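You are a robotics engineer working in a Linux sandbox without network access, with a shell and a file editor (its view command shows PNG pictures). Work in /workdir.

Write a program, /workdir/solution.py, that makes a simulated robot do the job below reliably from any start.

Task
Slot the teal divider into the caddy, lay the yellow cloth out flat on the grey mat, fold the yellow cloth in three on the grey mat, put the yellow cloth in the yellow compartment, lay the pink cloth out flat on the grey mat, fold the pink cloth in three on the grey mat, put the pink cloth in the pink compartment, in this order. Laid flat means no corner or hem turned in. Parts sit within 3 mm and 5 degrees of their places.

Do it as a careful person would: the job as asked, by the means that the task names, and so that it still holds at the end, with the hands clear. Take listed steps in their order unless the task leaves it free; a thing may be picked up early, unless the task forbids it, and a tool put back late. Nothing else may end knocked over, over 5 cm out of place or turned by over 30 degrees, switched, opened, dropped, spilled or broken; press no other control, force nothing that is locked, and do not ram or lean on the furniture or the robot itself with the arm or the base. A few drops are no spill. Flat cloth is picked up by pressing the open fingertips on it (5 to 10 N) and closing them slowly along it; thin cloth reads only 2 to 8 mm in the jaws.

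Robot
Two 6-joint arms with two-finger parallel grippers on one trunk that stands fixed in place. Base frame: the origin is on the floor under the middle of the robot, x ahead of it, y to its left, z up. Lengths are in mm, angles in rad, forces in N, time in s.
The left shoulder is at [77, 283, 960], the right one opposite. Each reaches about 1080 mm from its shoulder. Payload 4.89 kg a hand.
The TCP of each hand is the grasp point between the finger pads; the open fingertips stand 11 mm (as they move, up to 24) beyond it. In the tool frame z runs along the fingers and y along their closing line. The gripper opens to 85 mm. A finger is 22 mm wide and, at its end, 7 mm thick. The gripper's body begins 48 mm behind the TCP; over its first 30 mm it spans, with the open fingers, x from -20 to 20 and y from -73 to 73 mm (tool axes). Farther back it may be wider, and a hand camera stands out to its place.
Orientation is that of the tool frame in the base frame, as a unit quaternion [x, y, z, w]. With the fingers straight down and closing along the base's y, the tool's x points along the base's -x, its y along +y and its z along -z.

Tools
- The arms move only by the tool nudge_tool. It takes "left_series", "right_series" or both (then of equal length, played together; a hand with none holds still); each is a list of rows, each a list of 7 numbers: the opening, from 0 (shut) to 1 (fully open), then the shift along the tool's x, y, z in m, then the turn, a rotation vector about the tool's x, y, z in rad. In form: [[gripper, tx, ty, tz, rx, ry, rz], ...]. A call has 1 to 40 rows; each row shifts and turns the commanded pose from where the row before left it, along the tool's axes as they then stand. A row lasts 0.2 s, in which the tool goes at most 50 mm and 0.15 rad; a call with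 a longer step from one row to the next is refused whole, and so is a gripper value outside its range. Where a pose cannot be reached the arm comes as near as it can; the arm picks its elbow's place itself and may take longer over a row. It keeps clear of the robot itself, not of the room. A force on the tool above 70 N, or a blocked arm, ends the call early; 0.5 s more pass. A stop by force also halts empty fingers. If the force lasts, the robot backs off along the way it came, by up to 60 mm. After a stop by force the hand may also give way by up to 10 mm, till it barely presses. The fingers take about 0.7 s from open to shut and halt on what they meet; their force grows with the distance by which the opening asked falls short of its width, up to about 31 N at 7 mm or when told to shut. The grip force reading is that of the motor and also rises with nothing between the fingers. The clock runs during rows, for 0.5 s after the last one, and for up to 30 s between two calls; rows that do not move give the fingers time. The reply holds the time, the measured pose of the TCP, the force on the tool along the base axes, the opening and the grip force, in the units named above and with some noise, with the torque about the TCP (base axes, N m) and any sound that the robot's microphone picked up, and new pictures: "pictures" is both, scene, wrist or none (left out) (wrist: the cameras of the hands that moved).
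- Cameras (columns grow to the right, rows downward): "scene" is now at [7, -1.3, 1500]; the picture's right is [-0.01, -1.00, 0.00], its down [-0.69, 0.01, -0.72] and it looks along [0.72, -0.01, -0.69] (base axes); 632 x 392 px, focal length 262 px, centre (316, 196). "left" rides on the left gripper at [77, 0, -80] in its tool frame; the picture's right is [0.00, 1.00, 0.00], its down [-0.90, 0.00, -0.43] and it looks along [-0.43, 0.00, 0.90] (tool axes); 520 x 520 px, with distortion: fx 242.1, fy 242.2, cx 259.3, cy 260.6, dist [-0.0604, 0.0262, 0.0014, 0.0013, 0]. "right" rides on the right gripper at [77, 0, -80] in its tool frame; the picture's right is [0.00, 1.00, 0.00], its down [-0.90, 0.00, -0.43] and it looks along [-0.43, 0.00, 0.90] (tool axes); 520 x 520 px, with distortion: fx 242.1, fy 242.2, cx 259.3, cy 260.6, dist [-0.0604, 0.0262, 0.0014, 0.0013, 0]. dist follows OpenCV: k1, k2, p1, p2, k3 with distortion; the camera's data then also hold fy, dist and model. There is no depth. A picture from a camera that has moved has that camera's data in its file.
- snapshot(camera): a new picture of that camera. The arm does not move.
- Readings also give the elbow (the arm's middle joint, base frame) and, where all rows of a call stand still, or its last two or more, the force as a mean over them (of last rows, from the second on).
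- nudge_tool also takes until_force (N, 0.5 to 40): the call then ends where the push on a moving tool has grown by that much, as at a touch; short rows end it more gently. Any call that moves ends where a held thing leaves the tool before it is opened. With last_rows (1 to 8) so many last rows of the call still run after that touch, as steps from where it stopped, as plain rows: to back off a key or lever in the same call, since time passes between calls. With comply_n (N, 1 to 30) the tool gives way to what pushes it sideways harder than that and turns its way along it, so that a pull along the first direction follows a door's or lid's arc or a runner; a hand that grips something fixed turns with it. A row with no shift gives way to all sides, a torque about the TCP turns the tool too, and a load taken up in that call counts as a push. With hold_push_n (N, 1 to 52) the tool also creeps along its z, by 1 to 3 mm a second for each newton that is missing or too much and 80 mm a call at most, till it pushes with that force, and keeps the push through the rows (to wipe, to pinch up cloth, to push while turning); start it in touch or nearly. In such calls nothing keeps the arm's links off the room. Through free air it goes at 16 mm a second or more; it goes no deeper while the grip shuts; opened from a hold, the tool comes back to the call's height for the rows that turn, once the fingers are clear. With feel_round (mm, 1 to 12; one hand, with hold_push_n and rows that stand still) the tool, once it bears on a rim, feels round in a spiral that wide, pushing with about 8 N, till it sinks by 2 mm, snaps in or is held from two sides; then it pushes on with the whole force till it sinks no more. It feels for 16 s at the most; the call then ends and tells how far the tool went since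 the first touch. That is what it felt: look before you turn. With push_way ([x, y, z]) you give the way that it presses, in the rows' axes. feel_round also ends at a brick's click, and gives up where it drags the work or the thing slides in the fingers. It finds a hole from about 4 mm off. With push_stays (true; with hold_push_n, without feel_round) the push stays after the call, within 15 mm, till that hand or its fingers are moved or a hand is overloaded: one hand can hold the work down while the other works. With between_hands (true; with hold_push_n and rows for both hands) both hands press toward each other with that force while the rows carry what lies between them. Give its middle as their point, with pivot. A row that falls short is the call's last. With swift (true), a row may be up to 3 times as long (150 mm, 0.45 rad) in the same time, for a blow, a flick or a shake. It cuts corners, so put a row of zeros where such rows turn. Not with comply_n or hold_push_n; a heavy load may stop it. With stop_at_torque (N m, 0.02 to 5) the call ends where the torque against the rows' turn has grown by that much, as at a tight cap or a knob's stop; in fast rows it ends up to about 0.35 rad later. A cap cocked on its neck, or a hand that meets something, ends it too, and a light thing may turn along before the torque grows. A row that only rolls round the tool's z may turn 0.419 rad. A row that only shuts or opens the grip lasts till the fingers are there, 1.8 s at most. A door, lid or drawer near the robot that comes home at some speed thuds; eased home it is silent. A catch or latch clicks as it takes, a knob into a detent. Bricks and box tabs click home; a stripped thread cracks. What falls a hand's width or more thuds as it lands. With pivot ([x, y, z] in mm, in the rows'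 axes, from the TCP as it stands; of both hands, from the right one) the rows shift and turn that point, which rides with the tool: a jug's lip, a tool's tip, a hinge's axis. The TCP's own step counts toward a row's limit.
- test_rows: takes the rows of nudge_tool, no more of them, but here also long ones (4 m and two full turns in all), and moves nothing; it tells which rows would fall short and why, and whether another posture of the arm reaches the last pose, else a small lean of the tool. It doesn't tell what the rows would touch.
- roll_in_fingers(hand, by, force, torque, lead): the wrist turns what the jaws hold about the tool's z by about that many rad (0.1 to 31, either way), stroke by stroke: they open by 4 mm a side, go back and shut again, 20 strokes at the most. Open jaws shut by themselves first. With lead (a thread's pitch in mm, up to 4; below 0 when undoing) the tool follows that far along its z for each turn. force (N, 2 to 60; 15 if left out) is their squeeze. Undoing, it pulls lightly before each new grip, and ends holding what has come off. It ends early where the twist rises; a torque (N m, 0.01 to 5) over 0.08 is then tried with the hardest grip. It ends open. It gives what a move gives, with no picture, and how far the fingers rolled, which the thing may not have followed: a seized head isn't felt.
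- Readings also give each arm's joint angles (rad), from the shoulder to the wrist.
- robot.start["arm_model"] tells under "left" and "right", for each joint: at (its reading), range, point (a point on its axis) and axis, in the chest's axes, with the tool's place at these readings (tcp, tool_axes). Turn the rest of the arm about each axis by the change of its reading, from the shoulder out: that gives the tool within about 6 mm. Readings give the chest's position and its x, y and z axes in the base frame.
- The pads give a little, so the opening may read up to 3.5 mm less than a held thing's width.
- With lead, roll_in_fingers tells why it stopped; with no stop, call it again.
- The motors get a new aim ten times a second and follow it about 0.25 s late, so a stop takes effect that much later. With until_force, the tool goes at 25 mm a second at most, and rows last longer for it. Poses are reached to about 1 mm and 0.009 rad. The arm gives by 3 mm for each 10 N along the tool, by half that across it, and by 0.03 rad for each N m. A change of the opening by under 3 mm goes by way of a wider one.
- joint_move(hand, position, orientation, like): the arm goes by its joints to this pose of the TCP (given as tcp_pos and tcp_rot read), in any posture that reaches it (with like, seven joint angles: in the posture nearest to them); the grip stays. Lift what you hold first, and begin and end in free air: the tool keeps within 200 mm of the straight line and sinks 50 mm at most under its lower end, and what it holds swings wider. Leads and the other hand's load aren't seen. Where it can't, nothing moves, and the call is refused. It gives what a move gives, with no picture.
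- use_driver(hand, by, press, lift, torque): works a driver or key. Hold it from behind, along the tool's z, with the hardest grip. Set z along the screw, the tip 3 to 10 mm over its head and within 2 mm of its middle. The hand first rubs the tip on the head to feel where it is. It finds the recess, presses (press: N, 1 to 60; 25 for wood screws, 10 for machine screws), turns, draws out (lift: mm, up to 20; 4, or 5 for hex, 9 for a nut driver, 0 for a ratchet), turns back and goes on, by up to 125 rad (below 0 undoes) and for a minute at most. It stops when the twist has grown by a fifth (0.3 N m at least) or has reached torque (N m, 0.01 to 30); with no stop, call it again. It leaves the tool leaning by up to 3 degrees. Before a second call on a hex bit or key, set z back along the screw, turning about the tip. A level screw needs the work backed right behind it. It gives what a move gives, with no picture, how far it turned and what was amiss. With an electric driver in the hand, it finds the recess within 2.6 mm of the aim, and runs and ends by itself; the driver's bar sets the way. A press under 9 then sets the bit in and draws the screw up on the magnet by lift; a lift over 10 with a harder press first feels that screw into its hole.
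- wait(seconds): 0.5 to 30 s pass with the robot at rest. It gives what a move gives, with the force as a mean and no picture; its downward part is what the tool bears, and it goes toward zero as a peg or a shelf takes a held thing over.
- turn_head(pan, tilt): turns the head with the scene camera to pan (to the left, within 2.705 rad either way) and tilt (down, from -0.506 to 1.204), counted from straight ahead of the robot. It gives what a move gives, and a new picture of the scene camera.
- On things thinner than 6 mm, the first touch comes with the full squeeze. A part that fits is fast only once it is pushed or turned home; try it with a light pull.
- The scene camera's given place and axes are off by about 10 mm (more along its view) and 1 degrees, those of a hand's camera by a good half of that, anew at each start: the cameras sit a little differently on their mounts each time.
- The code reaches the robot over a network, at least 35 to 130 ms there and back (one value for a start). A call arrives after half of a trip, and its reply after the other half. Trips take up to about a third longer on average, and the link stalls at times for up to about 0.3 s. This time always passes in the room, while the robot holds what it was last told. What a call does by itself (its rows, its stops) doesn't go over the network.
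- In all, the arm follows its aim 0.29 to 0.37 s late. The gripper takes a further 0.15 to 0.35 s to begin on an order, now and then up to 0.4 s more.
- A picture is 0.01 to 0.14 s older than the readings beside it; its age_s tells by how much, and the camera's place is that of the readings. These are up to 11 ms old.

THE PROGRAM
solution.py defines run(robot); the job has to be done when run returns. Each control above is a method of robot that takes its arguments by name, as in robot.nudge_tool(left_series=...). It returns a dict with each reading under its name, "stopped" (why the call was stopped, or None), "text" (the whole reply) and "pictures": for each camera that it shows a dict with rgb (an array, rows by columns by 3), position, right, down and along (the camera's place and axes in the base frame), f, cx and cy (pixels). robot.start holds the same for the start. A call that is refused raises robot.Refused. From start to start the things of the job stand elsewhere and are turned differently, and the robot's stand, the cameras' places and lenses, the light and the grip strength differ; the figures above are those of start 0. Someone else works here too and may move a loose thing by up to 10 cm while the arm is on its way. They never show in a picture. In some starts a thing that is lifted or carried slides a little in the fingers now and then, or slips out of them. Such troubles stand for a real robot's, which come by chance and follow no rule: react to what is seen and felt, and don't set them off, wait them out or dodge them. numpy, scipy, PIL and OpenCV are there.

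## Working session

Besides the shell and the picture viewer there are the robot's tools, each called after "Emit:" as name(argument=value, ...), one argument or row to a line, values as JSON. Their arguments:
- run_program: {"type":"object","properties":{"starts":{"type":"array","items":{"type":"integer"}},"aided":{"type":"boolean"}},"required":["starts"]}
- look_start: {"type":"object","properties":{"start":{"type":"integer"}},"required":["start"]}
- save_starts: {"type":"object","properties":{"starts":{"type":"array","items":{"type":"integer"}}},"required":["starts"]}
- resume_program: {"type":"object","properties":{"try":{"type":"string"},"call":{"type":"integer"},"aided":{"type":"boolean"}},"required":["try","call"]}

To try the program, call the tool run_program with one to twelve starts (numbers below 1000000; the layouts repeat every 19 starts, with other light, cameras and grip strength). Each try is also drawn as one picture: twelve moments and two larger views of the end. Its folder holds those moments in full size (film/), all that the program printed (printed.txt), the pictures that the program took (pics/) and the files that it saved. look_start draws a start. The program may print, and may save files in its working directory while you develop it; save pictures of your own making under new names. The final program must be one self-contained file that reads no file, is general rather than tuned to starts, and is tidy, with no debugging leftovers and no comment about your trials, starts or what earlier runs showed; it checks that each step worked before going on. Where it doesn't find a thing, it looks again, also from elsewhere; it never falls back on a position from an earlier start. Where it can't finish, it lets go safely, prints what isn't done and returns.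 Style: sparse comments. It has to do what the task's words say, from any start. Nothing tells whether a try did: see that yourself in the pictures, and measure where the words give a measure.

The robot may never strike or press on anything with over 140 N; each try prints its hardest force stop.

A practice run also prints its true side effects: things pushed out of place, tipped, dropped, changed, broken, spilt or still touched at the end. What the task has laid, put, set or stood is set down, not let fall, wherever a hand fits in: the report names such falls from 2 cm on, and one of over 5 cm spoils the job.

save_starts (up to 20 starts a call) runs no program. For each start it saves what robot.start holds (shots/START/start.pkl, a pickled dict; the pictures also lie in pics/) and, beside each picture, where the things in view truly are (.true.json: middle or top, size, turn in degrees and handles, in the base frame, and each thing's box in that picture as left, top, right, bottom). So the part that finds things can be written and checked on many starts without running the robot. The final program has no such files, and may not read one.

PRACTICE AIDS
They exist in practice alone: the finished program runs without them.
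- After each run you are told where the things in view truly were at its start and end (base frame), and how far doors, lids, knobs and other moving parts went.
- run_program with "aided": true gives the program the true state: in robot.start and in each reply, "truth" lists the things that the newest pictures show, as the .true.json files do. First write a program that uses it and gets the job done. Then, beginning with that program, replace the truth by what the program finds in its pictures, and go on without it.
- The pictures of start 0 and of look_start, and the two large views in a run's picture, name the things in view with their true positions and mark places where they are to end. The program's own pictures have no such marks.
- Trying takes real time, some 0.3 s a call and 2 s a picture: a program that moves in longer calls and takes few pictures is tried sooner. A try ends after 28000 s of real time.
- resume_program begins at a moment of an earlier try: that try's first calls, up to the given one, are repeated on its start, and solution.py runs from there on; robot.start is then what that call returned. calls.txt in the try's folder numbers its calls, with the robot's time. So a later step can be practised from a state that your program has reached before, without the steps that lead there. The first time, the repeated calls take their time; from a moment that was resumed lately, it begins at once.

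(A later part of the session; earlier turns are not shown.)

Emit:
run_program(
  starts=[57,58,59,61,62,63,64,69,70,71,73,74],
  aided=true,
)

```text
start 57: the program crashed; ended at 205 s after 107 calls; force stops 0; side effects: none; picture: runs/023_start57/film.png
truly, at the start (base frame, mm): caddy divider middle [1021.0, -112.0, 768.0], turned -69.0 degrees; yellow cloth middle [703.0, 300.0, 756.0]; grey mat top [760.0, -25.0, 742.0], turned -90.0 degrees; yellow compartment top [765.0, -285.0, 745.0], turned -90.0 degrees; pink cloth middle [877.0, 318.0, 757.0]; pink compartment top [765.0, -415.0, 745.0], turned -90.0 degrees; wash tub middle [792.0, 311.0, 757.0], turned -85.0 degrees; tin middle [715.0, 470.0, 749.0], turned -78.0 degrees; ring cutter middle [815.0, 470.0, 750.0], turned -90.0 degrees; cloth caddy middle [765.0, -350.0, 760.0], turned -90.0 degrees; pink box right front ear middle [689.0, 568.0, 741.0], turned to -0.0 degrees (shut 90.0, open 0.0); pink box right side middle [791.0, 568.0, 741.0], turned to 0.0 degrees (shut 90.0, open 0.0); pink box right back ear middle [893.0, 568.0, 741.0], turned to 0.0 degrees (shut 90.0, open 0.0)
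truly, at the end (base frame, mm): caddy divider middle [768.0, -351.0, 767.0], turned 0.0 degrees; yellow cloth middle [740.0, -27.0, 744.0]; grey mat top [760.0, -25.0, 742.0], turned -90.0 degrees; yellow compartment top [767.0, -285.0, 745.0], turned -90.0 degrees; pink cloth middle [875.0, 317.0, 757.0]; pink compartment top [767.0, -415.0, 745.0], turned -90.0 degrees; cloth caddy middle [767.0, -350.0, 760.0], turned -90.0 degrees; wash tub middle [792.0, 311.0, 757.0], turned -85.0 degrees; tin middle [715.0, 470.0, 749.0], turned -78.0 degrees; divider rest middle [1034.0, -108.0, 749.0], turned -69.0 degrees; ring cutter middle [815.0, 470.0, 750.0], turned -90.0 degrees
truly, parts that move: pink box right front ear turns from 90 (shut) to 0 (open) degrees: -0 at the start, -0 to -0 on the way, -0 at the end; pink box right side turns from 90 (shut) to 0 (open) degrees: 0 at the start, 0 to 0 on the way, 0 at the end; pink box right back ear turns from 90 (shut) to 0 (open) degrees: 0 at the start, 0 to 0 on the way, 0 at the end; pink box inner wall turns from 90 (shut) to 0 (open) degrees: -0 at the start, -0 to -0 on the way, -0 at the end; pink box wall top turns from 90 (shut) to 0 (open) degrees: -0 at the start, -0 to -0 on the way, -0 at the end; pink box front wall turns from 90 (shut) to 0 (open) degrees: -0 at the start, -0 to -0 on the way, -0 at the end; pink box right lid wing turns from 90 (shut) to 0 (open) degrees: 0 at the start, 0 to 0 on the way, 0 at the end
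Traceback (most recent call last):
  File "solution.py", line 1438, in run
    cloth.put_away()
    ~~~~~~~~~~~~~~^^
  File "solution.py", line 1332, in put_away
    folded = self.fold(self.spread(sheet))
                       ~~~~~~~~~~~^^^^^^^
  File "solution.py", line 1150, in spread
    laid += [best] * on_mat
            ~~~~~~~^~~~~~~~
TypeError: can't multiply sequence by non-int of type 'numpy.bool'

start 58: the program crashed; ended at 354 s after 186 calls; force stops 0; side effects: none; picture: runs/023_start58/film.png
truly, at the start (base frame, mm): caddy divider middle [904.0, -158.0, 768.0], turned -101.0 degrees; yellow cloth middle [596.0, 238.0, 756.0]; grey mat top [660.0, -75.0, 742.0], turned -90.0 degrees; yellow compartment top [665.0, -335.0, 745.0], turned -90.0 degrees; pink cloth middle [769.0, 218.0, 757.0]; pink compartment top [665.0, -465.0, 745.0], turned -90.0 degrees; cloth caddy middle [665.0, -400.0, 760.0], turned -90.0 degrees; wash tub middle [685.0, 230.0, 757.0], turned -97.0 degrees; tin middle [615.0, 420.0, 749.0], turned -78.0 degrees; ring cutter middle [715.0, 420.0, 750.0], turned -90.0 degrees; divider rest middle [904.0, -158.0, 749.0], turned -101.0 degrees; pink box right front ear middle [589.0, 518.0, 741.0], turned to -0.0 degrees (shut 90.0, open 0.0)
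truly, at the end (base frame, mm): caddy divider middle [668.0, -401.0, 767.0], turned 0.0 degrees; yellow cloth middle [640.0, -81.0, 745.0]; grey mat top [660.0, -75.0, 742.0], turned -90.0 degrees; yellow compartment top [668.0, -336.0, 745.0], turned -90.0 degrees; pink cloth middle [767.0, 218.0, 757.0]; pink compartment top [668.0, -466.0, 745.0], turned -90.0 degrees; wash tub middle [685.0, 230.0, 757.0], turned -97.0 degrees; cloth caddy middle [668.0, -401.0, 760.0], turned -90.0 degrees; divider rest middle [904.0, -158.0, 749.0], turned -102.0 degrees; tin middle [615.0, 420.0, 749.0], turned -78.0 degrees; ring cutter middle [715.0, 420.0, 750.0], turned -90.0 degrees
truly, parts that move: pink box right front ear turns from 90 (shut) to 0 (open) degrees: -0 at the start, -0 to -0 on the way, -0 at the end; pink box inner wall turns from 90 (shut) to 0 (open) degrees: -0 at the start, -0 to -0 on the way, -0 at the end; pink box wall top turns from 90 (shut) to 0 (open) degrees: -0 at the start, -0 to -0 on the way, -0 at the end; pink box front wall turns from 90 (shut) to 0 (open) degrees: -0 at the start, -0 to -0 on the way, -0 at the end; pink box right side turns from 90 (shut) to 0 (open) degrees: 0 at the start, 0 to 0 on the way, 0 at the end; pink box right back ear turns from 90 (shut) to 0 (open) degrees: 0 at the start, 0 to 0 on the way, 0 at the end; pink box right lid wing turns from 90 (shut) to 0 (open) degrees: 0 at the start, 0 to 0 on the way, 0 at the end
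Traceback (most recent call last):
  File "solution.py", line 1438, in run
    cloth.put_away()
    ~~~~~~~~~~~~~~^^
  File "solution.py", line 1332, in put_away
    folded = self.fold(self.spread(sheet))
                       ~~~~~~~~~~~^^^^^^^
  File "solution.py", line 1150, in spread
    laid += [best] * on_mat
            ~~~~~~~^~~~~~~~
TypeError: can't multiply sequence by non-int of type 'numpy.bool'

start 59: the program crashed; ended at 201 s after 107 calls; force stops 0; side effects: none; picture: runs/023_start59/film.png
truly, at the start (base frame, mm): caddy divider middle [1006.0, -160.0, 768.0], turned -91.0 degrees; yellow cloth middle [709.0, 200.0, 756.0]; grey mat top [760.0, -125.0, 742.0], turned -90.0 degrees; yellow compartment top [765.0, -385.0, 745.0], turned -90.0 degrees; pink cloth middle [883.0, 183.0, 757.0]; pink compartment top [765.0, -515.0, 745.0], turned -90.0 degrees; cloth caddy middle [765.0, -450.0, 760.0], turned -90.0 degrees; tin middle [715.0, 370.0, 749.0], turned -78.0 degrees; wash tub middle [798.0, 193.0, 757.0], turned -96.0 degrees
truly, at the end (base frame, mm): caddy divider middle [767.0, -448.0, 767.0], turned 0.0 degrees; yellow cloth middle [739.0, -125.0, 744.0]; grey mat top [760.0, -125.0, 742.0], turned -90.0 degrees; yellow compartment top [767.0, -384.0, 745.0], turned -90.0 degrees; pink cloth middle [879.0, 181.0, 757.0]; pink compartment top [767.0, -514.0, 745.0], turned -90.0 degrees; cloth caddy middle [767.0, -449.0, 760.0], turned -90.0 degrees; wash tub middle [797.0, 190.0, 757.0], turned -96.0 degrees; tin middle [715.0, 370.0, 749.0], turned -78.0 degrees; divider rest middle [1013.0, -162.0, 749.0], turned -91.0 degrees; ring cutter middle [815.0, 370.0, 750.0], turned -90.0 degrees
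truly, parts that move: pink box inner wall turns from 90 (shut) to 0 (open) degrees: -0 at the start, -0 to -0 on the way, -0 at the end; pink box right front ear turns from 90 (shut) to 0 (open) degrees: -0 at the start, -0 to -0 on the way, -0 at the end; pink box wall top turns from 90 (shut) to 0 (open) degrees: -0 at the start, -0 to -0 on the way, -0 at the end; pink box front wall turns from 90 (shut) to 0 (open) degrees: -0 at the start, -0 to -0 on the way, -0 at the end; pink box right side turns from 90 (shut) to 0 (open) degrees: 0 at the start, 0 to 0 on the way, 0 at the end; pink box left front ear turns from 90 (shut) to 0 (open) degrees: -0 at the start, -0 to -0 on the way, -0 at the end; pink box right back ear turns from 90 (shut) to 0 (open) degrees: 0 at the start, 0 to 0 on the way, 0 at the end; pink box right lid wing turns from 90 (shut) to 0 (open) degrees: 0 at the start, 0 to 0 on the way, 0 at the end
Traceback (most recent call last):
  File "solution.py", line 1438, in run
    cloth.put_away()
    ~~~~~~~~~~~~~~^^
  File "solution.py", line 1332, in put_away
    folded = self.fold(self.spread(sheet))
                       ~~~~~~~~~~~^^^^^^^
  File "solution.py", line 1150, in spread
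    laid += [best] * on_mat
            ~~~~~~~^~~~~~~~
TypeError: can't multiply sequence by non-int of type 'numpy.bool'

start 61: the program crashed; ended at 3 s after 3 calls; force stops 0; side effects: none; picture: runs/023_start61/film.png
truly, at the start (base frame, mm): caddy divider middle [845.0, -176.0, 768.0], turned -98.0 degrees; yellow cloth middle [555.0, 252.0, 756.0]; grey mat top [610.0, -75.0, 742.0], turned -90.0 degrees; yellow compartment top [615.0, -335.0, 745.0], turned -90.0 degrees; pink cloth middle [729.0, 261.0, 757.0]; pink compartment top [615.0, -465.0, 745.0], turned -90.0 degrees; wash tub middle [644.0, 258.0, 757.0], turned -88.0 degrees; cloth caddy middle [615.0, -400.0, 760.0], turned -90.0 degrees; ring cutter middle [665.0, 420.0, 750.0], turned -90.0 degrees; tin middle [565.0, 420.0, 749.0], turned -78.0 degrees; divider rest middle [845.0, -176.0, 749.0], turned -98.0 degrees; pink box right side middle [641.0, 518.0, 741.0], turned to 0.0 degrees (shut 90.0, open 0.0); pink box right front ear middle [539.0, 518.0, 741.0], turned to -0.0 degrees (shut 90.0, open 0.0)
truly, at the end (base frame, mm): caddy divider middle [845.0, -176.0, 768.0], turned -98.0 degrees; yellow cloth middle [555.0, 252.0, 756.0]; grey mat top [610.0, -75.0, 742.0], turned -90.0 degrees; yellow compartment top [615.0, -335.0, 745.0], turned -90.0 degrees; pink cloth middle [729.0, 261.0, 757.0]; pink compartment top [615.0, -465.0, 745.0], turned -90.0 degrees; tin middle [565.0, 420.0, 749.0], turned -78.0 degrees; pink box right front ear middle [539.0, 518.0, 741.0], turned to -0.0 degrees (shut 90.0, open 0.0); cloth caddy middle [615.0, -400.0, 760.0], turned -90.0 degrees; ring cutter middle [665.0, 420.0, 750.0], turned -90.0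 degrees; pink box right side middle [641.0, 518.0, 741.0], turned to 0.0 degrees (shut 90.0, open 0.0); pink box inner wall middle [483.0, 630.0, 741.0], turned to -0.0 degrees (shut 90.0, open 0.0); pink box wall top middle [511.0, 630.0, 741.0], turned to -0.0 degrees (shut 90.0, open 0.0); pink box front wall middle [540.0, 630.0, 741.0], turned to -0.0 degrees (shut 90.0, open 0.0); wash tub middle [644.0, 258.0, 757.0], turned -88.0 degrees; pink box middle [641.0, 630.0, 741.0], turned -90.0 degrees
truly, parts that move: pink box right side turns from 90 (shut) to 0 (open) degrees: 0 at the start, 0 to 0 on the way, 0 at the end; pink box right front ear turns from 90 (shut) to 0 (open) degrees: -0 at the start, -0 to -0 on the way, -0 at the end; pink box inner wall turns from 90 (shut) to 0 (open) degrees: -0 at the start, -0 to -0 on the way, -0 at the end; pink box wall top turns from 90 (shut) to 0 (open) degrees: -0 at the start, -0 to -0 on the way, -0 at the end; pink box front wall turns from 90 (shut) to 0 (open) degrees: -0 at the start, -0 to -0 on the way, -0 at the end
Traceback (most recent call last):
  File "solution.py", line 1433, in run
    table = Table(arms)
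  File "solution.py", line 590, in __init__
    rough = self.find_mat()
  File "solution.py", line 611, in find_mat
    mat = rough_mat(view)
  File "solution.py", line 183, in rough_mat
    rgb = cv2.blur(plan.rgb, (3, 3)) / table_white(plan.rgb)
                                       ~~~~~~~~~~~^^^^^^^^^^
  File "solution.py", line 145, in table_white
    return np.median(px[level >= np.percentile(level, 70)], 0)
                                 ~~~~~~~~~~~~~^^^^^^^^^^^
IndexError: index -1 is out of bounds for axis 0 with size 0

start 62: the program crashed; ended at 44 s after 27 calls; force stops 0; side effects: none; picture: runs/023_start62/film.png
truly, at the start (base frame, mm): caddy divider middle [898.0, -115.0, 768.0], turned -71.0 degrees; yellow cloth middle [608.0, 331.0, 756.0]; grey mat top [660.0, 25.0, 742.0], turned -90.0 degrees; yellow compartment top [665.0, -235.0, 745.0], turned -90.0 degrees; pink cloth middle [781.0, 349.0, 757.0]; pink compartment top [665.0, -365.0, 745.0], turned -90.0 degrees; wash tub middle [696.0, 342.0, 757.0], turned -85.0 degrees; cloth caddy middle [665.0, -300.0, 760.0], turned -90.0 degrees; tin middle [615.0, 520.0, 749.0], turned -78.0 degrees; ring cutter middle [715.0, 520.0, 750.0], turned -90.0 degrees; pink box right front ear middle [589.0, 618.0, 741.0], turned to -0.0 degrees (shut 90.0, open 0.0); pink box right side middle [691.0, 618.0, 741.0], turned to 0.0 degrees (shut 90.0, open 0.0); pink box right back ear middle [793.0, 618.0, 741.0], turned to 0.0 degrees (shut 90.0, open 0.0); divider rest middle [898.0, -115.0, 749.0], turned -71.0 degrees
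truly, at the end (base frame, mm): caddy divider middle [898.0, -115.0, 768.0], turned -71.0 degrees; yellow cloth middle [608.0, 331.0, 756.0]; grey mat top [660.0, 25.0, 742.0], turned -90.0 degrees; yellow compartment top [665.0, -235.0, 745.0], turned -90.0 degrees; pink cloth middle [781.0, 349.0, 757.0]; pink compartment top [665.0, -365.0, 745.0], turned -90.0 degrees; divider rest middle [898.0, -115.0, 749.0], turned -71.0 degrees; wash tub middle [696.0, 342.0, 757.0], turned -85.0 degrees; cloth caddy middle [665.0, -300.0, 760.0], turned -90.0 degrees; folded teal t-shirt middle [596.0, -706.0, 770.0], turned -89.0 degrees; folded teal t-shirt middle [593.0, -715.0, 750.0], turned -91.0 degrees
truly, parts that move: pink box right front ear turns from 90 (shut) to 0 (open) degrees: -0 at the start, -0 to -0 on the way, -0 at the end; pink box right side turns from 90 (shut) to 0 (open) degrees: 0 at the start, 0 to 0 on the way, 0 at the end; pink box right back ear turns from 90 (shut) to 0 (open) degrees: 0 at the start, 0 to 0 on the way, 0 at the end; pink box inner wall turns from 90 (shut) to 0 (open) degrees: -0 at the start, -0 to -0 on the way, -0 at the end; pink box wall top turns from 90 (shut) to 0 (open) degrees: -0 at the start, -0 to -0 on the way, -0 at the end
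Traceback (most recent call last):
  File "solution.py", line 1433, in run
    table = Table(arms)
  File "solution.py", line 592, in __init__
    rough = self.mats[h] = self.calibrate(h, rough)
                           ~~~~~~~~~~~~~~^^^^^^^^^^
  File "solution.py", line 633, in calibrate
    raise Failed(f'the {h} camera could not be calibrated on the mat')
<run_path>.Failed: the left camera could not be calibrated on the mat

start 63: the program crashed; ended at 194 s after 101 calls; force stops 0; side effects: none; picture: runs/023_start63/film.png
truly, at the start (base frame, mm): caddy divider middle [908.0, -57.0, 768.0], turned -78.0 degrees; yellow cloth middle [661.0, 314.0, 756.0]; grey mat top [660.0, -25.0, 742.0], turned -90.0 degrees; yellow compartment top [665.0, -285.0, 745.0], turned -90.0 degrees; pink cloth middle [831.0, 275.0, 757.0]; pink compartment top [665.0, -415.0, 745.0], turned -90.0 degrees; wash tub middle [748.0, 296.0, 757.0], turned -104.0 degrees; tin middle [615.0, 470.0, 749.0], turned -78.0 degrees; cloth caddy middle [665.0, -350.0, 760.0], turned -90.0 degrees; ring cutter middle [715.0, 470.0, 750.0], turned -90.0 degrees; pink box right front ear middle [589.0, 568.0, 741.0], turned to -0.0 degrees (shut 90.0, open 0.0); pink box right side middle [691.0, 568.0, 741.0], turned to 0.0 degrees (shut 90.0, open 0.0); pink box right back ear middle [793.0, 568.0, 741.0], turned to 0.0 degrees (shut 90.0, open 0.0)
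truly, at the end (base frame, mm): caddy divider middle [667.0, -350.0, 767.0], turned 0.0 degrees; yellow cloth middle [639.0, -28.0, 744.0]; grey mat top [660.0, -25.0, 742.0], turned -90.0 degrees; pink cloth middle [829.0, 275.0, 757.0]; pink compartment top [667.0, -414.0, 745.0], turned -90.0 degrees; cloth caddy middle [667.0, -349.0, 760.0], turned -90.0 degrees; wash tub middle [748.0, 296.0, 757.0], turned -104.0 degrees; tin middle [615.0, 470.0, 749.0], turned -78.0 degrees; divider rest middle [908.0, -57.0, 749.0], turned -78.0 degrees; ring cutter middle [715.0, 470.0, 750.0], turned -90.0 degrees
truly, parts that move: pink box right front ear turns from 90 (shut) to 0 (open) degrees: -0 at the start, -0 to -0 on the way, -0 at the end; pink box right side turns from 90 (shut) to 0 (open) degrees: 0 at the start, 0 to 0 on the way, 0 at the end; pink box right back ear turns from 90 (shut) to 0 (open) degrees: 0 at the start, 0 to 0 on the way, 0 at the end; pink box inner wall turns from 90 (shut) to 0 (open) degrees: -0 at the start, -0 to -0 on the way, -0 at the end; pink box wall top turns from 90 (shut) to 0 (open) degrees: -0 at the start, -0 to -0 on the way, -0 at the end; pink box front wall turns from 90 (shut) to 0 (open) degrees: -0 at the start, -0 to -0 on the way, -0 at the end; pink box right lid wing turns from 90 (shut) to 0 (open) degrees: 0 at the start, 0 to 0 on the way, 0 at the end; pink box back wall turns from 90 (shut) to 0 (open) degrees: -0 at the start, -0 to -0 on the way, -0 at the end
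Traceback (most recent call last):
  File "solution.py", line 1438, in run
    cloth.put_away()
    ~~~~~~~~~~~~~~^^
  File "solution.py", line 1332, in put_away
    folded = self.fold(self.spread(sheet))
                       ~~~~~~~~~~~^^^^^^^
  File "solution.py", line 1150, in spread
    laid += [best] * on_mat
            ~~~~~~~^~~~~~~~
TypeError: can't multiply sequence by non-int of type 'numpy.bool'

start 64: the program crashed; ended at 410 s after 214 calls; force stops 0; side effects: none; picture: runs/023_start64/film.png
truly, at the start (base frame, mm): caddy divider middle [950.0, -119.0, 768.0], turned -103.0 degrees; yellow cloth middle [742.0, 307.0, 756.0]; grey mat top [710.0, -25.0, 742.0], turned -90.0 degrees; yellow compartment top [715.0, -285.0, 745.0], turned -90.0 degrees; pink cloth middle [907.0, 250.0, 757.0]; pink compartment top [715.0, -415.0, 745.0], turned -90.0 degrees; wash tub middle [827.0, 280.0, 757.0], turned -110.0 degrees; tin middle [665.0, 470.0, 749.0], turned -78.0 degrees; cloth caddy middle [715.0, -350.0, 760.0], turned -90.0 degrees; ring cutter middle [765.0, 470.0, 750.0], turned -90.0 degrees; pink box right front ear middle [639.0, 568.0, 741.0], turned to -0.0 degrees (shut 90.0, open 0.0); pink box right side middle [741.0, 568.0, 741.0], turned to 0.0 degrees (shut 90.0, open 0.0); divider rest middle [950.0, -119.0, 749.0], turned -103.0 degrees
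truly, at the end (base frame, mm): caddy divider middle [717.0, -351.0, 767.0], turned 0.0 degrees; yellow cloth middle [715.0, -301.0, 750.0]; grey mat top [710.0, -25.0, 742.0], turned -90.0 degrees; yellow compartment top [716.0, -286.0, 745.0], turned -90.0 degrees; pink cloth middle [725.0, -32.0, 744.0]; divider rest middle [952.0, -119.0, 749.0], turned -103.0 degrees; wash tub middle [827.0, 280.0, 757.0], turned -110.0 degrees; cloth caddy middle [716.0, -351.0, 760.0], turned -90.0 degrees; ring cutter middle [765.0, 470.0, 750.0], turned -90.0 degrees; tin middle [665.0, 470.0, 749.0], turned -78.0 degrees
truly, parts that move: pink box right front ear turns from 90 (shut) to 0 (open) degrees: -0 at the start, -0 to -0 on the way, -0 at the end; pink box right side turns from 90 (shut) to 0 (open) degrees: 0 at the start, 0 to 0 on the way, 0 at the end; pink box inner wall turns from 90 (shut) to 0 (open) degrees: -0 at the start, -0 to -0 on the way, -0 at the end; pink box wall top turns from 90 (shut) to 0 (open) degrees: -0 at the start, -0 to -0 on the way, -0 at the end; pink box front wall turns from 90 (shut) to 0 (open) degrees: -0 at the start, -0 to -0 on the way, -0 at the end; pink box right back ear turns from 90 (shut) to 0 (open) degrees: 0 at the start, 0 to 0 on the way, 0 at the end; pink box right lid wing turns from 90 (shut) to 0 (open) degrees: 0 at the start, 0 to 0 on the way, 0 at the end; pink box back wall turns from 90 (shut) to 0 (open) degrees: -0 at the start, -0 to -0 on the way, -0 at the end
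Traceback (most recent call last):
  File "solution.py", line 1438, in run
    cloth.put_away()
    ~~~~~~~~~~~~~~^^
  File "solution.py", line 1332, in put_away
    folded = self.fold(self.spread(sheet))
                       ~~~~~~~~~~~^^^^^^^
  File "solution.py", line 1150, in spread
    laid += [best] * on_mat
            ~~~~~~~^~~~~~~~
TypeError: can't multiply sequence by non-int of type 'numpy.bool'

start 69: the program crashed; ended at 195 s after 106 calls; force stops 0; side effects: none; picture: runs/023_start69/film.png
truly, at the start (base frame, mm): caddy divider middle [958.0, 84.0, 768.0], turned -84.0 degrees; yellow cloth middle [685.0, 377.0, 756.0]; grey mat top [710.0, 75.0, 742.0], turned -90.0 degrees; yellow compartment top [715.0, -185.0, 745.0], turned -90.0 degrees; pink cloth middle [859.0, 370.0, 757.0]; pink compartment top [715.0, -315.0, 745.0], turned -90.0 degrees; tin middle [665.0, 570.0, 749.0], turned -78.0 degrees; cloth caddy middle [715.0, -250.0, 760.0], turned -90.0 degrees; ring cutter middle [765.0, 570.0, 750.0], turned -90.0 degrees; wash tub middle [774.0, 375.0, 757.0], turned -93.0 degrees; pink box right front ear middle [639.0, 668.0, 741.0], turned to -0.0 degrees (shut 90.0, open 0.0); pink box right side middle [741.0, 668.0, 741.0], turned to 0.0 degrees (shut 90.0, open 0.0)
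truly, at the end (base frame, mm): caddy divider middle [720.0, -250.0, 767.0], turned 0.0 degrees; yellow cloth middle [680.0, 68.0, 745.0]; grey mat top [710.0, 75.0, 742.0], turned -90.0 degrees; yellow compartment top [720.0, -185.0, 745.0], turned -90.0 degrees; pink cloth middle [858.0, 371.0, 757.0]; pink compartment top [720.0, -315.0, 745.0], turned -90.0 degrees; cloth caddy middle [720.0, -250.0, 760.0], turned -90.0 degrees; wash tub middle [775.0, 377.0, 757.0], turned -93.0 degrees; tin middle [665.0, 570.0, 749.0], turned -78.0 degrees; divider rest middle [972.0, 82.0, 749.0], turned -84.0 degrees; ring cutter middle [765.0, 570.0, 750.0], turned -90.0 degrees
truly, parts that move: pink box right front ear turns from 90 (shut) to 0 (open) degrees: -0 at the start, -0 to -0 on the way, -0 at the end; pink box right side turns from 90 (shut) to 0 (open) degrees: 0 at the start, 0 to 0 on the way, 0 at the end; pink box right back ear turns from 90 (shut) to 0 (open) degrees: 0 at the start, 0 to 0 on the way, 0 at the end; pink box right lid wing turns from 90 (shut) to 0 (open) degrees: 0 at the start, 0 to 0 on the way, 0 at the end; pink box front wall turns from 90 (shut) to 0 (open) degrees: -0 at the start, -0 to -0 on the way, -0 at the end; pink box wall top turns from 90 (shut) to 0 (open) degrees: -0 at the start, -0 to -0 on the way, -0 at the end; pink box inner wall turns from 90 (shut) to 0 (open) degrees: -0 at the start, -0 to -0 on the way, -0 at the end
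Traceback (most recent call last):
  File "solution.py", line 1438, in run
    cloth.put_away()
    ~~~~~~~~~~~~~~^^
  File "solution.py", line 1332, in put_away
    folded = self.fold(self.spread(sheet))
                       ~~~~~~~~~~~^^^^^^^
  File "solution.py", line 1150, in spread
    laid += [best] * on_mat
            ~~~~~~~^~~~~~~~
TypeError: can't multiply sequence by non-int of type 'numpy.bool'

start 70: the program ran to its end; ended at 755 s after 383 calls; force stops 0; side effects: none; picture: runs/023_start70/film.png
truly, at the start (base frame, mm): caddy divider middle [880.0, -11.0, 768.0], turned -95.0 degrees; yellow cloth middle [648.0, 277.0, 756.0]; grey mat top [660.0, -25.0, 742.0], turned -90.0 degrees; yellow compartment top [665.0, -285.0, 745.0], turned -90.0 degrees; pink cloth middle [818.0, 314.0, 757.0]; pink compartment top [665.0, -415.0, 745.0], turned -90.0 degrees; cloth caddy middle [665.0, -350.0, 760.0], turned -90.0 degrees; wash tub middle [734.0, 298.0, 757.0], turned -79.0 degrees; tin middle [615.0, 470.0, 749.0], turned -78.0 degrees; ring cutter middle [715.0, 470.0, 750.0], turned -90.0 degrees; pink box right side middle [691.0, 568.0, 741.0], turned to 0.0 degrees (shut 90.0, open 0.0); pink box right front ear middle [589.0, 568.0, 741.0], turned to -0.0 degrees (shut 90.0, open 0.0); pink box right back ear middle [793.0, 568.0, 741.0], turned to 0.0 degrees (shut 90.0, open 0.0)
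truly, at the end (base frame, mm): caddy divider middle [669.0, -358.0, 767.0], turned -1.0 degrees; yellow cloth middle [679.0, -287.0, 752.0]; grey mat top [660.0, -25.0, 742.0], turned -90.0 degrees; yellow compartment top [672.0, -294.0, 745.0], turned -91.0 degrees; pink cloth middle [666.0, -427.0, 752.0]; pink compartment top [669.0, -423.0, 745.0], turned -91.0 degrees; cloth caddy middle [670.0, -358.0, 760.0], turned -91.0 degrees; wash tub middle [734.0, 297.0, 757.0], turned -79.0 degrees; divider rest middle [877.0, -10.0, 749.0], turned -96.0 degrees; tin middle [615.0, 470.0, 749.0], turned -78.0 degrees; ring cutter middle [715.0, 470.0, 750.0], turned -90.0 degrees
truly, parts that move: pink box right side turns from 90 (shut) to 0 (open) degrees: 0 at the start, 0 to 0 on the way, 0 at the end; pink box right front ear turns from 90 (shut) to 0 (open) degrees: -0 at the start, -0 to -0 on the way, -0 at the end; pink box right back ear turns from 90 (shut) to 0 (open) degrees: 0 at the start, 0 to 0 on the way, 0 at the end; pink box inner wall turns from 90 (shut) to 0 (open) degrees: -0 at the start, -0 to -0 on the way, -0 at the end; pink box wall top turns from 90 (shut) to 0 (open) degrees: -0 at the start, -0 to -0 on the way, -0 at the end; pink box front wall turns from 90 (shut) to 0 (open) degrees: -0 at the start, -0 to -0 on the way, -0 at the end; pink box right lid wing turns from 90 (shut) to 0 (open) degrees: 0 at the start, 0 to 0 on the way, 0 at the end; pink box back wall turns from 90 (shut) to 0 (open) degrees: -0 at the start, -0 to -0 on the way, -0 at the end

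start 71: the program ran to its end; ended at 749 s after 381 calls; force stops 0; side effects: none; picture: runs/023_start71/film.png
truly, at the start (base frame, mm): caddy divider middle [961.0, -185.0, 768.0], turned -109.0 degrees; yellow cloth middle [633.0, 209.0, 756.0]; grey mat top [710.0, -75.0, 742.0], turned -90.0 degrees; yellow compartment top [715.0, -335.0, 745.0], turned -90.0 degrees; pink cloth middle [807.0, 207.0, 757.0]; pink compartment top [715.0, -465.0, 745.0], turned -90.0 degrees; wash tub middle [722.0, 210.0, 757.0], turned -91.0 degrees; cloth caddy middle [715.0, -400.0, 760.0], turned -90.0 degrees; tin middle [665.0, 420.0, 749.0], turned -78.0 degrees; ring cutter middle [765.0, 420.0, 750.0], turned -90.0 degrees; divider rest middle [961.0, -185.0, 749.0], turned -109.0 degrees; pink box right front ear middle [639.0, 518.0, 741.0], turned to -0.0 degrees (shut 90.0, open 0.0); pink box right side middle [741.0, 518.0, 741.0], turned to 0.0 degrees (shut 90.0, open 0.0)
truly, at the end (base frame, mm): caddy divider middle [715.0, -401.0, 767.0], turned 1.0 degrees; yellow cloth middle [720.0, -353.0, 751.0]; grey mat top [710.0, -75.0, 742.0], turned -90.0 degrees; yellow compartment top [715.0, -336.0, 745.0], turned -89.0 degrees; pink cloth middle [719.0, -484.0, 751.0]; pink compartment top [717.0, -466.0, 745.0], turned -89.0 degrees; cloth caddy middle [716.0, -401.0, 760.0], turned -89.0 degrees; wash tub middle [721.0, 209.0, 757.0], turned -91.0 degrees; divider rest middle [963.0, -186.0, 749.0], turned -109.0 degrees; tin middle [665.0, 420.0, 749.0], turned -78.0 degrees; ring cutter middle [765.0, 420.0, 750.0], turned -90.0 degrees
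truly, parts that move: pink box right front ear turns from 90 (shut) to 0 (open) degrees: -0 at the start, -0 to -0 on the way, -0 at the end; pink box right side turns from 90 (shut) to 0 (open) degrees: 0 at the start, 0 to 0 on the way, 0 at the end; pink box inner wall turns from 90 (shut) to 0 (open) degrees: -0 at the start, -0 to -0 on the way, -0 at the end; pink box wall top turns from 90 (shut) to 0 (open) degrees: -0 at the start, -0 to -0 on the way, -0 at the end; pink box front wall turns from 90 (shut) to 0 (open) degrees: -0 at the start, -0 to -0 on the way, -0 at the end; pink box right back ear turns from 90 (shut) to 0 (open) degrees: 0 at the start, 0 to 0 on the way, 0 at the end; pink box right lid wing turns from 90 (shut) to 0 (open) degrees: 0 at the start, 0 to 0 on the way, 0 at the end; pink box back wall turns from 90 (shut) to 0 (open) degrees: -0 at the start, -0 to -0 on the way, -0 at the end

start 73: the program crashed; ended at 69 s after 42 calls; force stops 0; side effects: none; picture: runs/023_start73/film.png
truly, at the start (base frame, mm): caddy divider middle [843.0, -91.0, 768.0], turned -87.0 degrees; yellow cloth middle [616.0, 233.0, 756.0]; grey mat top [610.0, -75.0, 742.0], turned -90.0 degrees; yellow compartment top [615.0, -335.0, 745.0], turned -90.0 degrees; pink cloth middle [788.0, 262.0, 757.0]; pink compartment top [615.0, -465.0, 745.0], turned -90.0 degrees; wash tub middle [704.0, 250.0, 757.0], turned -81.0 degrees; tin middle [565.0, 420.0, 749.0], turned -78.0 degrees; ring cutter middle [665.0, 420.0, 750.0], turned -90.0 degrees; cloth caddy middle [615.0, -400.0, 760.0], turned -90.0 degrees; pink box right side middle [641.0, 518.0, 741.0], turned to 0.0 degrees (shut 90.0, open 0.0); pink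 box right front ear middle [539.0, 518.0, 741.0], turned to -0.0 degrees (shut 90.0, open 0.0); pink box right back ear middle [743.0, 518.0, 741.0], turned to 0.0 degrees (shut 90.0, open 0.0); divider rest middle [843.0, -91.0, 749.0], turned -87.0 degrees
truly, at the end (base frame, mm): caddy divider middle [844.0, -92.0, 768.0], turned -87.0 degrees; yellow cloth middle [616.0, 233.0, 756.0]; grey mat top [610.0, -75.0, 742.0], turned -90.0 degrees; yellow compartment top [615.0, -335.0, 745.0], turned -90.0 degrees; pink cloth middle [788.0, 262.0, 757.0]; divider rest middle [844.0, -91.0, 749.0], turned -87.0 degrees; tin middle [565.0, 420.0, 749.0], turned -78.0 degrees; pink box right front ear middle [539.0, 518.0, 741.0], turned to -0.0 degrees (shut 90.0, open 0.0); ring cutter middle [665.0, 420.0, 750.0], turned -90.0 degrees; pink box right side middle [641.0, 518.0, 741.0], turned to 0.0 degrees (shut 90.0, open 0.0); pink box inner wall middle [483.0, 630.0, 741.0], turned to -0.0 degrees (shut 90.0, open 0.0); pink box wall top middle [511.0, 630.0, 741.0], turned to -0.0 degrees (shut 90.0, open 0.0); pink box front wall middle [540.0, 630.0, 741.0], turned to -0.0 degrees (shut 90.0, open 0.0); wash tub middle [704.0, 250.0, 757.0], turned -81.0 degrees; cloth caddy middle [615.0, -400.0, 760.0], turned -90.0 degrees; pink box middle [641.0, 630.0, 741.0], turned -90.0 degrees
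truly, parts that move: pink box right side turns from 90 (shut) to 0 (open) degrees: 0 at the start, 0 to 0 on the way, 0 at the end; pink box right front ear turns from 90 (shut) to 0 (open) degrees: -0 at the start, -0 to -0 on the way, -0 at the end; pink box right back ear turns from 90 (shut) to 0 (open) degrees: 0 at the start, 0 to 0 on the way, 0 at the end; pink box inner wall turns from 90 (shut) to 0 (open) degrees: -0 at the start, -0 to -0 on the way, -0 at the end; pink box wall top turns from 90 (shut) to 0 (open) degrees: -0 at the start, -0 to -0 on the way, -0 at the end; pink box front wall turns from 90 (shut) to 0 (open) degrees: -0 at the start, -0 to -0 on the way, -0 at the end
Traceback (most recent call last):
  File "solution.py", line 1434, in run
    Divider(table).slot_in()
    ~~~~~~~~~~~~~~~~~~~~~~^^
  File "solution.py", line 883, in slot_in
    self.pick()
    ~~~~~~~~~^^
  File "solution.py", line 765, in pick
    arms.go(right=grasp.moved(60 * back + (1 - back[2]) * 60 * UP), step=25)
    ~~~~~~~^^^^^^^^^^^^^^^^^^^^^^^^^^^^^^^^^^^^^^^^^^^^^^^^^^^^^^^^^^^^^^^^^
  File "solution.py", line 512, in go
    if not self.play({h: t[first:first + 41] for h, t in track.items()}, kw):
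           ~~~~~~~~~^^^^^^^^^^^^^^^^^^^^^^^^^^^^^^^^^^^^^^^^^^^^^^^^^^^^^^^^
  File "solution.py", line 548, in play
    raise Slipped
<run_path>.Slipped

start 74: the program crashed; ended at 444 s after 226 calls; force stops 0; side effects: none; picture: runs/023_start74/film.png
truly, at the start (base frame, mm): caddy divider middle [1010.0, -75.0, 768.0], turned -112.0 degrees; yellow cloth middle [702.0, 311.0, 756.0]; grey mat top [760.0, 25.0, 742.0], turned -90.0 degrees; yellow compartment top [765.0, -235.0, 745.0], turned -90.0 degrees; pink cloth middle [876.0, 313.0, 757.0]; pink compartment top [765.0, -365.0, 745.0], turned -90.0 degrees; wash tub middle [791.0, 314.0, 757.0], turned -90.0 degrees; cloth caddy middle [765.0, -300.0, 760.0], turned -90.0 degrees; tin middle [715.0, 520.0, 749.0], turned -78.0 degrees
truly, at the end (base frame, mm): yellow cloth middle [767.0, -261.0, 751.0]; grey mat top [760.0, 25.0, 742.0], turned -90.0 degrees; yellow compartment top [770.0, -238.0, 745.0], turned -90.0 degrees; pink cloth middle [778.0, 21.0, 743.0]; divider rest middle [1011.0, -76.0, 749.0], turned -112.0 degrees; wash tub middle [791.0, 314.0, 757.0], turned -90.0 degrees; cloth caddy middle [769.0, -303.0, 760.0], turned -90.0 degrees; ring cutter middle [815.0, 520.0, 750.0], turned -90.0 degrees; tin middle [715.0, 520.0, 749.0], turned -78.0 degrees
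truly, parts that move: pink box right front ear turns from 90 (shut) to 0 (open) degrees: -0 at the start, -0 to -0 on the way, -0 at the end; pink box inner wall turns from 90 (shut) to 0 (open) degrees: -0 at the start, -0 to -0 on the way, -0 at the end; pink box right side turns from 90 (shut) to 0 (open) degrees: 0 at the start, 0 to 0 on the way, 0 at the end; pink box right back ear turns from 90 (shut) to 0 (open) degrees: 0 at the start, 0 to 0 on the way, 0 at the end; pink box right lid wing turns from 90 (shut) to 0 (open) degrees: 0 at the start, 0 to 0 on the way, 0 at the end; pink box front wall turns from 90 (shut) to 0 (open) degrees: -0 at the start, -0 to -0 on the way, -0 at the end; pink box wall top turns from 90 (shut) to 0 (open) degrees: -0 at the start, -0 to -0 on the way, -0 at the end; pink box back wall turns from 90 (shut) to 0 (open) degrees: -0 at the start, -0 to -0 on the way, -0 at the end
Traceback (most recent call last):
  File "solution.py", line 1438, in run
    cloth.put_away()
    ~~~~~~~~~~~~~~^^
  File "solution.py", line 1332, in put_away
    folded = self.fold(self.spread(sheet))
                       ~~~~~~~~~~~^^^^^^^
  File "solution.py", line 1150, in spread
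    laid += [best] * on_mat
            ~~~~~~~^~~~~~~~
TypeError: can't multiply sequence by non-int of type 'numpy.bool'
```

```bash
cd /workdir; cat runs/023_start73/log.txt | cut -c1-150; tail -5 runs/023_start73/calls.txt; ls runs/023_start62/pics/*.png runs/023_start61/pics/*.png | xargs -n1 basename | tr '\n' ' '; python3 - <<'E'
import cv2,glob,numpy as np
a=[cv2.resize(cv2.imread(f),(520,322)) for f in ('runs/023_start61/pics/003_scene.png','runs/023_start62/pics/003_scene.png')]
a.append(cv2.resize(cv2.imread('runs/023_start61/pics/000_right.png'),(520,322)))
b=[cv2.resize(cv2.imread(f),(390,390)) for f in sorted(glob.glob('runs/023_start62/pics/*_left.png'))[1:5]]
cv2.imwrite('v/a.png',np.vstack([np.hstack(a),np.hstack(b)]))
E
```

```text
   0.0 VARIANT 16 {'smooth': 36, 'last': 42}
  17.0 calib left [ 0.03  0.   -0.2 ] [-4.17 -5.2  -2.74] [611.31 -74.82 741.33] 0.03
  35.2 calib right [-0.16 -0.   -0.32] [ 0.9  -6.34  5.57] [609.99 -75.58 740.27] -0.22
  46.0   fit_caddy [ 616.39 -400.24   -0.23  148.75    8.81] 0.1 [60, 20, 10, 55, 20, 20]
  47.8   fit_caddy [ 616.01 -400.37   -0.22  148.85    8.76] 0.07 [60, 20, 20, 59, 20, 14]
  56.0   standing [843.6  -91.36 766.77] -87.18 299.26
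  66.5 closed 4.8 [ 0.03  0.1  -0.07] [0.01, 0.0, -0.01]
  69.3    LOST ['right'] [0.2]
38 60.1 s snapshot
39 63.7 s nudge_tool
40 66.5 s nudge_tool
41 68.0 s nudge_tool
42 69.3 s nudge_tool
000_left.png 000_right.png 000_scene.png 002_scene.png 003_scene.png 000_left.png 000_right.png 000_scene.png 002_scene.png 003_scene.png 005_left.png 008_left.png 010_left.png 013_left.png 015_left.png 018_left.png 020_left.png 023_left.png 025_left.png 028_left.png 030_left.png 033_left.png 
```

View /workdir/v/a.png

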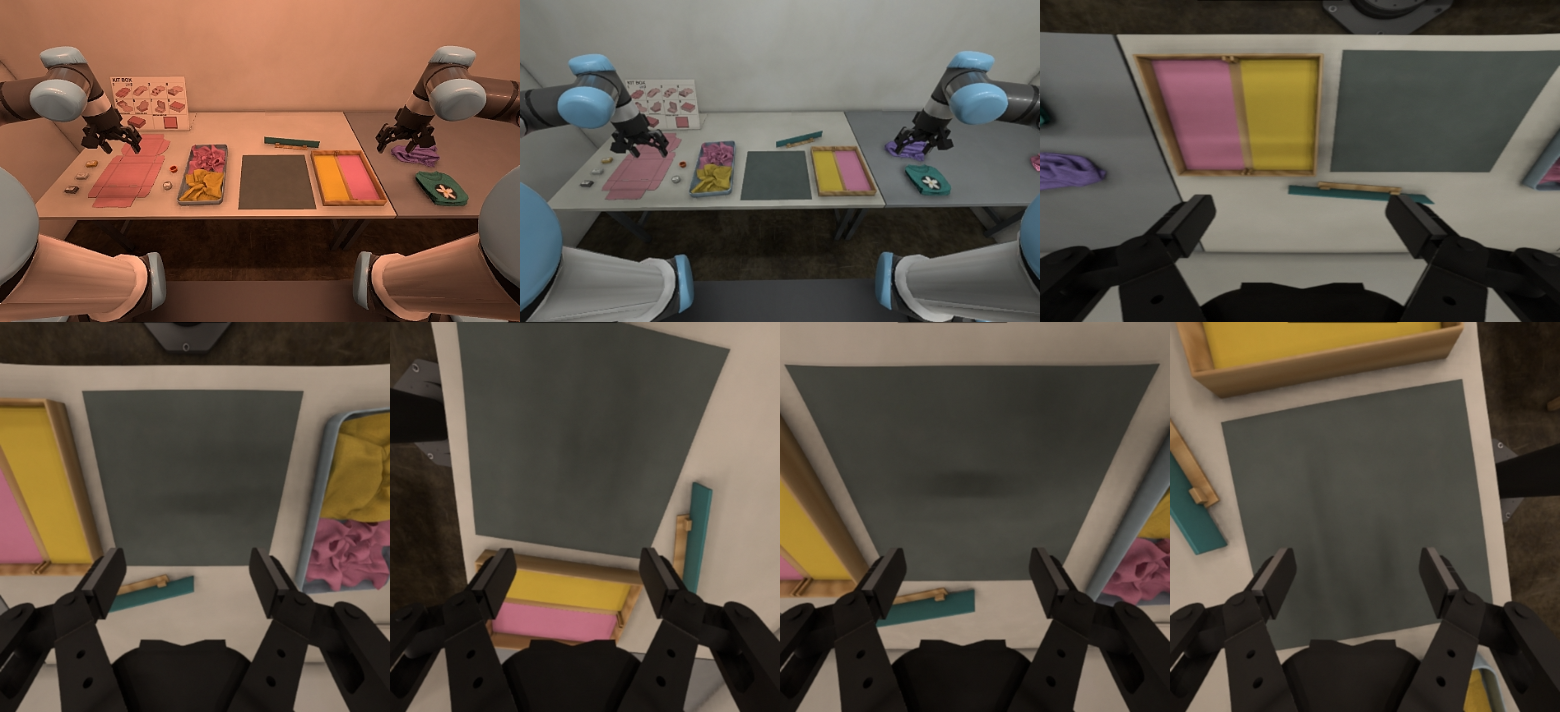

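Emit:
save_starts(
  starts=[200,201,202,203,204,205,206,207,208,209,210,211,212,213,214,215,216,217,218,219],
)

```text
shots/200: start.pkl, pics/000_scene.true.json, pics/000_right.true.json, pics/000_left.true.json
shots/201: start.pkl, pics/000_scene.true.json, pics/000_right.true.json, pics/000_left.true.json
shots/202: start.pkl, pics/000_scene.true.json, pics/000_right.true.json, pics/000_left.true.json
shots/203: start.pkl, pics/000_scene.true.json, pics/000_right.true.json, pics/000_left.true.json
shots/204: start.pkl, pics/000_scene.true.json, pics/000_right.true.json, pics/000_left.true.json
shots/205: start.pkl, pics/000_scene.true.json, pics/000_right.true.json, pics/000_left.true.json
shots/206: start.pkl, pics/000_scene.true.json, pics/000_right.true.json, pics/000_left.true.json
shots/207: start.pkl, pics/000_scene.true.json, pics/000_right.true.json, pics/000_left.true.json
shots/208: start.pkl, pics/000_scene.true.json, pics/000_right.true.json, pics/000_left.true.json
shots/209: start.pkl, pics/000_scene.true.json, pics/000_right.true.json, pics/000_left.true.json
shots/210: start.pkl, pics/000_scene.true.json, pics/000_right.true.json, pics/000_left.true.json
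shots/211: start.pkl, pics/000_scene.true.json, pics/000_right.true.json, pics/000_left.true.json
shots/212: start.pkl, pics/000_scene.true.json, pics/000_right.true.json, pics/000_left.true.json
shots/213: start.pkl, pics/000_scene.true.json, pics/000_right.true.json, pics/000_left.true.json
shots/214: start.pkl, pics/000_scene.true.json, pics/000_right.true.json, pics/000_left.true.json
shots/215: start.pkl, pics/000_scene.true.json, pics/000_right.true.json, pics/000_left.true.json
shots/216: start.pkl, pics/000_scene.true.json, pics/000_right.true.json, pics/000_left.true.json
shots/217: start.pkl, pics/000_scene.true.json, pics/000_right.true.json, pics/000_left.true.json
shots/218: start.pkl, pics/000_scene.true.json, pics/000_right.true.json, pics/000_left.true.json
shots/219: start.pkl, pics/000_scene.true.json, pics/000_right.true.json, pics/000_left.true.json
```

Emit:
save_starts(
  starts=[220,221,222,223,224,225,226,227,228,229,230,231,232,233,234,235,236,237,238,239],
)

```text
shots/220: start.pkl, pics/000_scene.true.json, pics/000_right.true.json, pics/000_left.true.json
shots/221: start.pkl, pics/000_scene.true.json, pics/000_right.true.json, pics/000_left.true.json
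shots/222: start.pkl, pics/000_scene.true.json, pics/000_right.true.json, pics/000_left.true.json
shots/223: start.pkl, pics/000_scene.true.json, pics/000_right.true.json, pics/000_left.true.json
shots/224: start.pkl, pics/000_scene.true.json, pics/000_right.true.json, pics/000_left.true.json
shots/225: start.pkl, pics/000_scene.true.json, pics/000_right.true.json, pics/000_left.true.json
shots/226: start.pkl, pics/000_scene.true.json, pics/000_right.true.json, pics/000_left.true.json
shots/227: start.pkl, pics/000_scene.true.json, pics/000_right.true.json, pics/000_left.true.json
shots/228: start.pkl, pics/000_scene.true.json, pics/000_right.true.json, pics/000_left.true.json
shots/229: start.pkl, pics/000_scene.true.json, pics/000_right.true.json, pics/000_left.true.json
shots/230: start.pkl, pics/000_scene.true.json, pics/000_right.true.json, pics/000_left.true.json
shots/231: start.pkl, pics/000_scene.true.json, pics/000_right.true.json, pics/000_left.true.json
shots/232: start.pkl, pics/000_scene.true.json, pics/000_right.true.json, pics/000_left.true.json
shots/233: start.pkl, pics/000_scene.true.json, pics/000_right.true.json, pics/000_left.true.json
shots/234: start.pkl, pics/000_scene.true.json, pics/000_right.true.json, pics/000_left.true.json
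shots/235: start.pkl, pics/000_scene.true.json, pics/000_right.true.json, pics/000_left.true.json
shots/236: start.pkl, pics/000_scene.true.json, pics/000_right.true.json, pics/000_left.true.json
shots/237: start.pkl, pics/000_scene.true.json, pics/000_right.true.json, pics/000_left.true.json
shots/238: start.pkl, pics/000_scene.true.json, pics/000_right.true.json, pics/000_left.true.json
shots/239: start.pkl, pics/000_scene.true.json, pics/000_right.true.json, pics/000_left.true.json
```

Emit:
save_starts(
  starts=[240,241,242,243,244,245,246,247,248,249,250,251,252,253,254,255,256,257,258,259],
)

```text
shots/240: start.pkl, pics/000_scene.true.json, pics/000_right.true.json, pics/000_left.true.json
shots/241: start.pkl, pics/000_scene.true.json, pics/000_right.true.json, pics/000_left.true.json
shots/242: start.pkl, pics/000_scene.true.json, pics/000_right.true.json, pics/000_left.true.json
shots/243: start.pkl, pics/000_scene.true.json, pics/000_right.true.json, pics/000_left.true.json
shots/244: start.pkl, pics/000_scene.true.json, pics/000_right.true.json, pics/000_left.true.json
shots/245: start.pkl, pics/000_scene.true.json, pics/000_right.true.json, pics/000_left.true.json
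shots/246: start.pkl, pics/000_scene.true.json, pics/000_right.true.json, pics/000_left.true.json
shots/247: start.pkl, pics/000_scene.true.json, pics/000_right.true.json, pics/000_left.true.json
shots/248: start.pkl, pics/000_scene.true.json, pics/000_right.true.json, pics/000_left.true.json
shots/249: start.pkl, pics/000_scene.true.json, pics/000_right.true.json, pics/000_left.true.json
shots/250: start.pkl, pics/000_scene.true.json, pics/000_right.true.json, pics/000_left.true.json
shots/251: start.pkl, pics/000_scene.true.json, pics/000_right.true.json, pics/000_left.true.json
shots/252: start.pkl, pics/000_scene.true.json, pics/000_right.true.json, pics/000_left.true.json
shots/253: start.pkl, pics/000_scene.true.json, pics/000_right.true.json, pics/000_left.true.json
shots/254: start.pkl, pics/000_scene.true.json, pics/000_right.true.json, pics/000_left.true.json
shots/255: start.pkl, pics/000_scene.true.json, pics/000_right.true.json, pics/000_left.true.json
shots/256: start.pkl, pics/000_scene.true.json, pics/000_right.true.json, pics/000_left.true.json
shots/257: start.pkl, pics/000_scene.true.json, pics/000_right.true.json, pics/000_left.true.json
shots/258: start.pkl, pics/000_scene.true.json, pics/000_right.true.json, pics/000_left.true.json
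shots/259: start.pkl, pics/000_scene.true.json, pics/000_right.true.json, pics/000_left.true.json
```

Emit:
save_starts(
  starts=[260,261,262,263,264,265,266,267,268,269,270,271,272,273,274,275,276,277,61,62],
)

```text
shots/260: start.pkl, pics/000_scene.true.json, pics/000_right.true.json, pics/000_left.true.json
shots/261: start.pkl, pics/000_scene.true.json, pics/000_right.true.json, pics/000_left.true.json
shots/262: start.pkl, pics/000_scene.true.json, pics/000_right.true.json, pics/000_left.true.json
shots/263: start.pkl, pics/000_scene.true.json, pics/000_right.true.json, pics/000_left.true.json
shots/264: start.pkl, pics/000_scene.true.json, pics/000_right.true.json, pics/000_left.true.json
shots/265: start.pkl, pics/000_scene.true.json, pics/000_right.true.json, pics/000_left.true.json
shots/266: start.pkl, pics/000_scene.true.json, pics/000_right.true.json, pics/000_left.true.json
shots/267: start.pkl, pics/000_scene.true.json, pics/000_right.true.json, pics/000_left.true.json
shots/268: start.pkl, pics/000_scene.true.json, pics/000_right.true.json, pics/000_left.true.json
shots/269: start.pkl, pics/000_scene.true.json, pics/000_right.true.json, pics/000_left.true.json
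shots/270: start.pkl, pics/000_scene.true.json, pics/000_right.true.json, pics/000_left.true.json
shots/271: start.pkl, pics/000_scene.true.json, pics/000_right.true.json, pics/000_left.true.json
shots/272: start.pkl, pics/000_scene.true.json, pics/000_right.true.json, pics/000_left.true.json
shots/273: start.pkl, pics/000_scene.true.json, pics/000_right.true.json, pics/000_left.true.json
shots/274: start.pkl, pics/000_scene.true.json, pics/000_right.true.json, pics/000_left.true.json
shots/275: start.pkl, pics/000_scene.true.json, pics/000_right.true.json, pics/000_left.true.json
shots/276: start.pkl, pics/000_scene.true.json, pics/000_right.true.json, pics/000_left.true.json
shots/277: start.pkl, pics/000_scene.true.json, pics/000_right.true.json, pics/000_left.true.json
shots/61: start.pkl, pics/000_scene.true.json, pics/000_right.true.json, pics/000_left.true.json
shots/62: start.pkl, pics/000_scene.true.json, pics/000_right.true.json, pics/000_left.true.json
```

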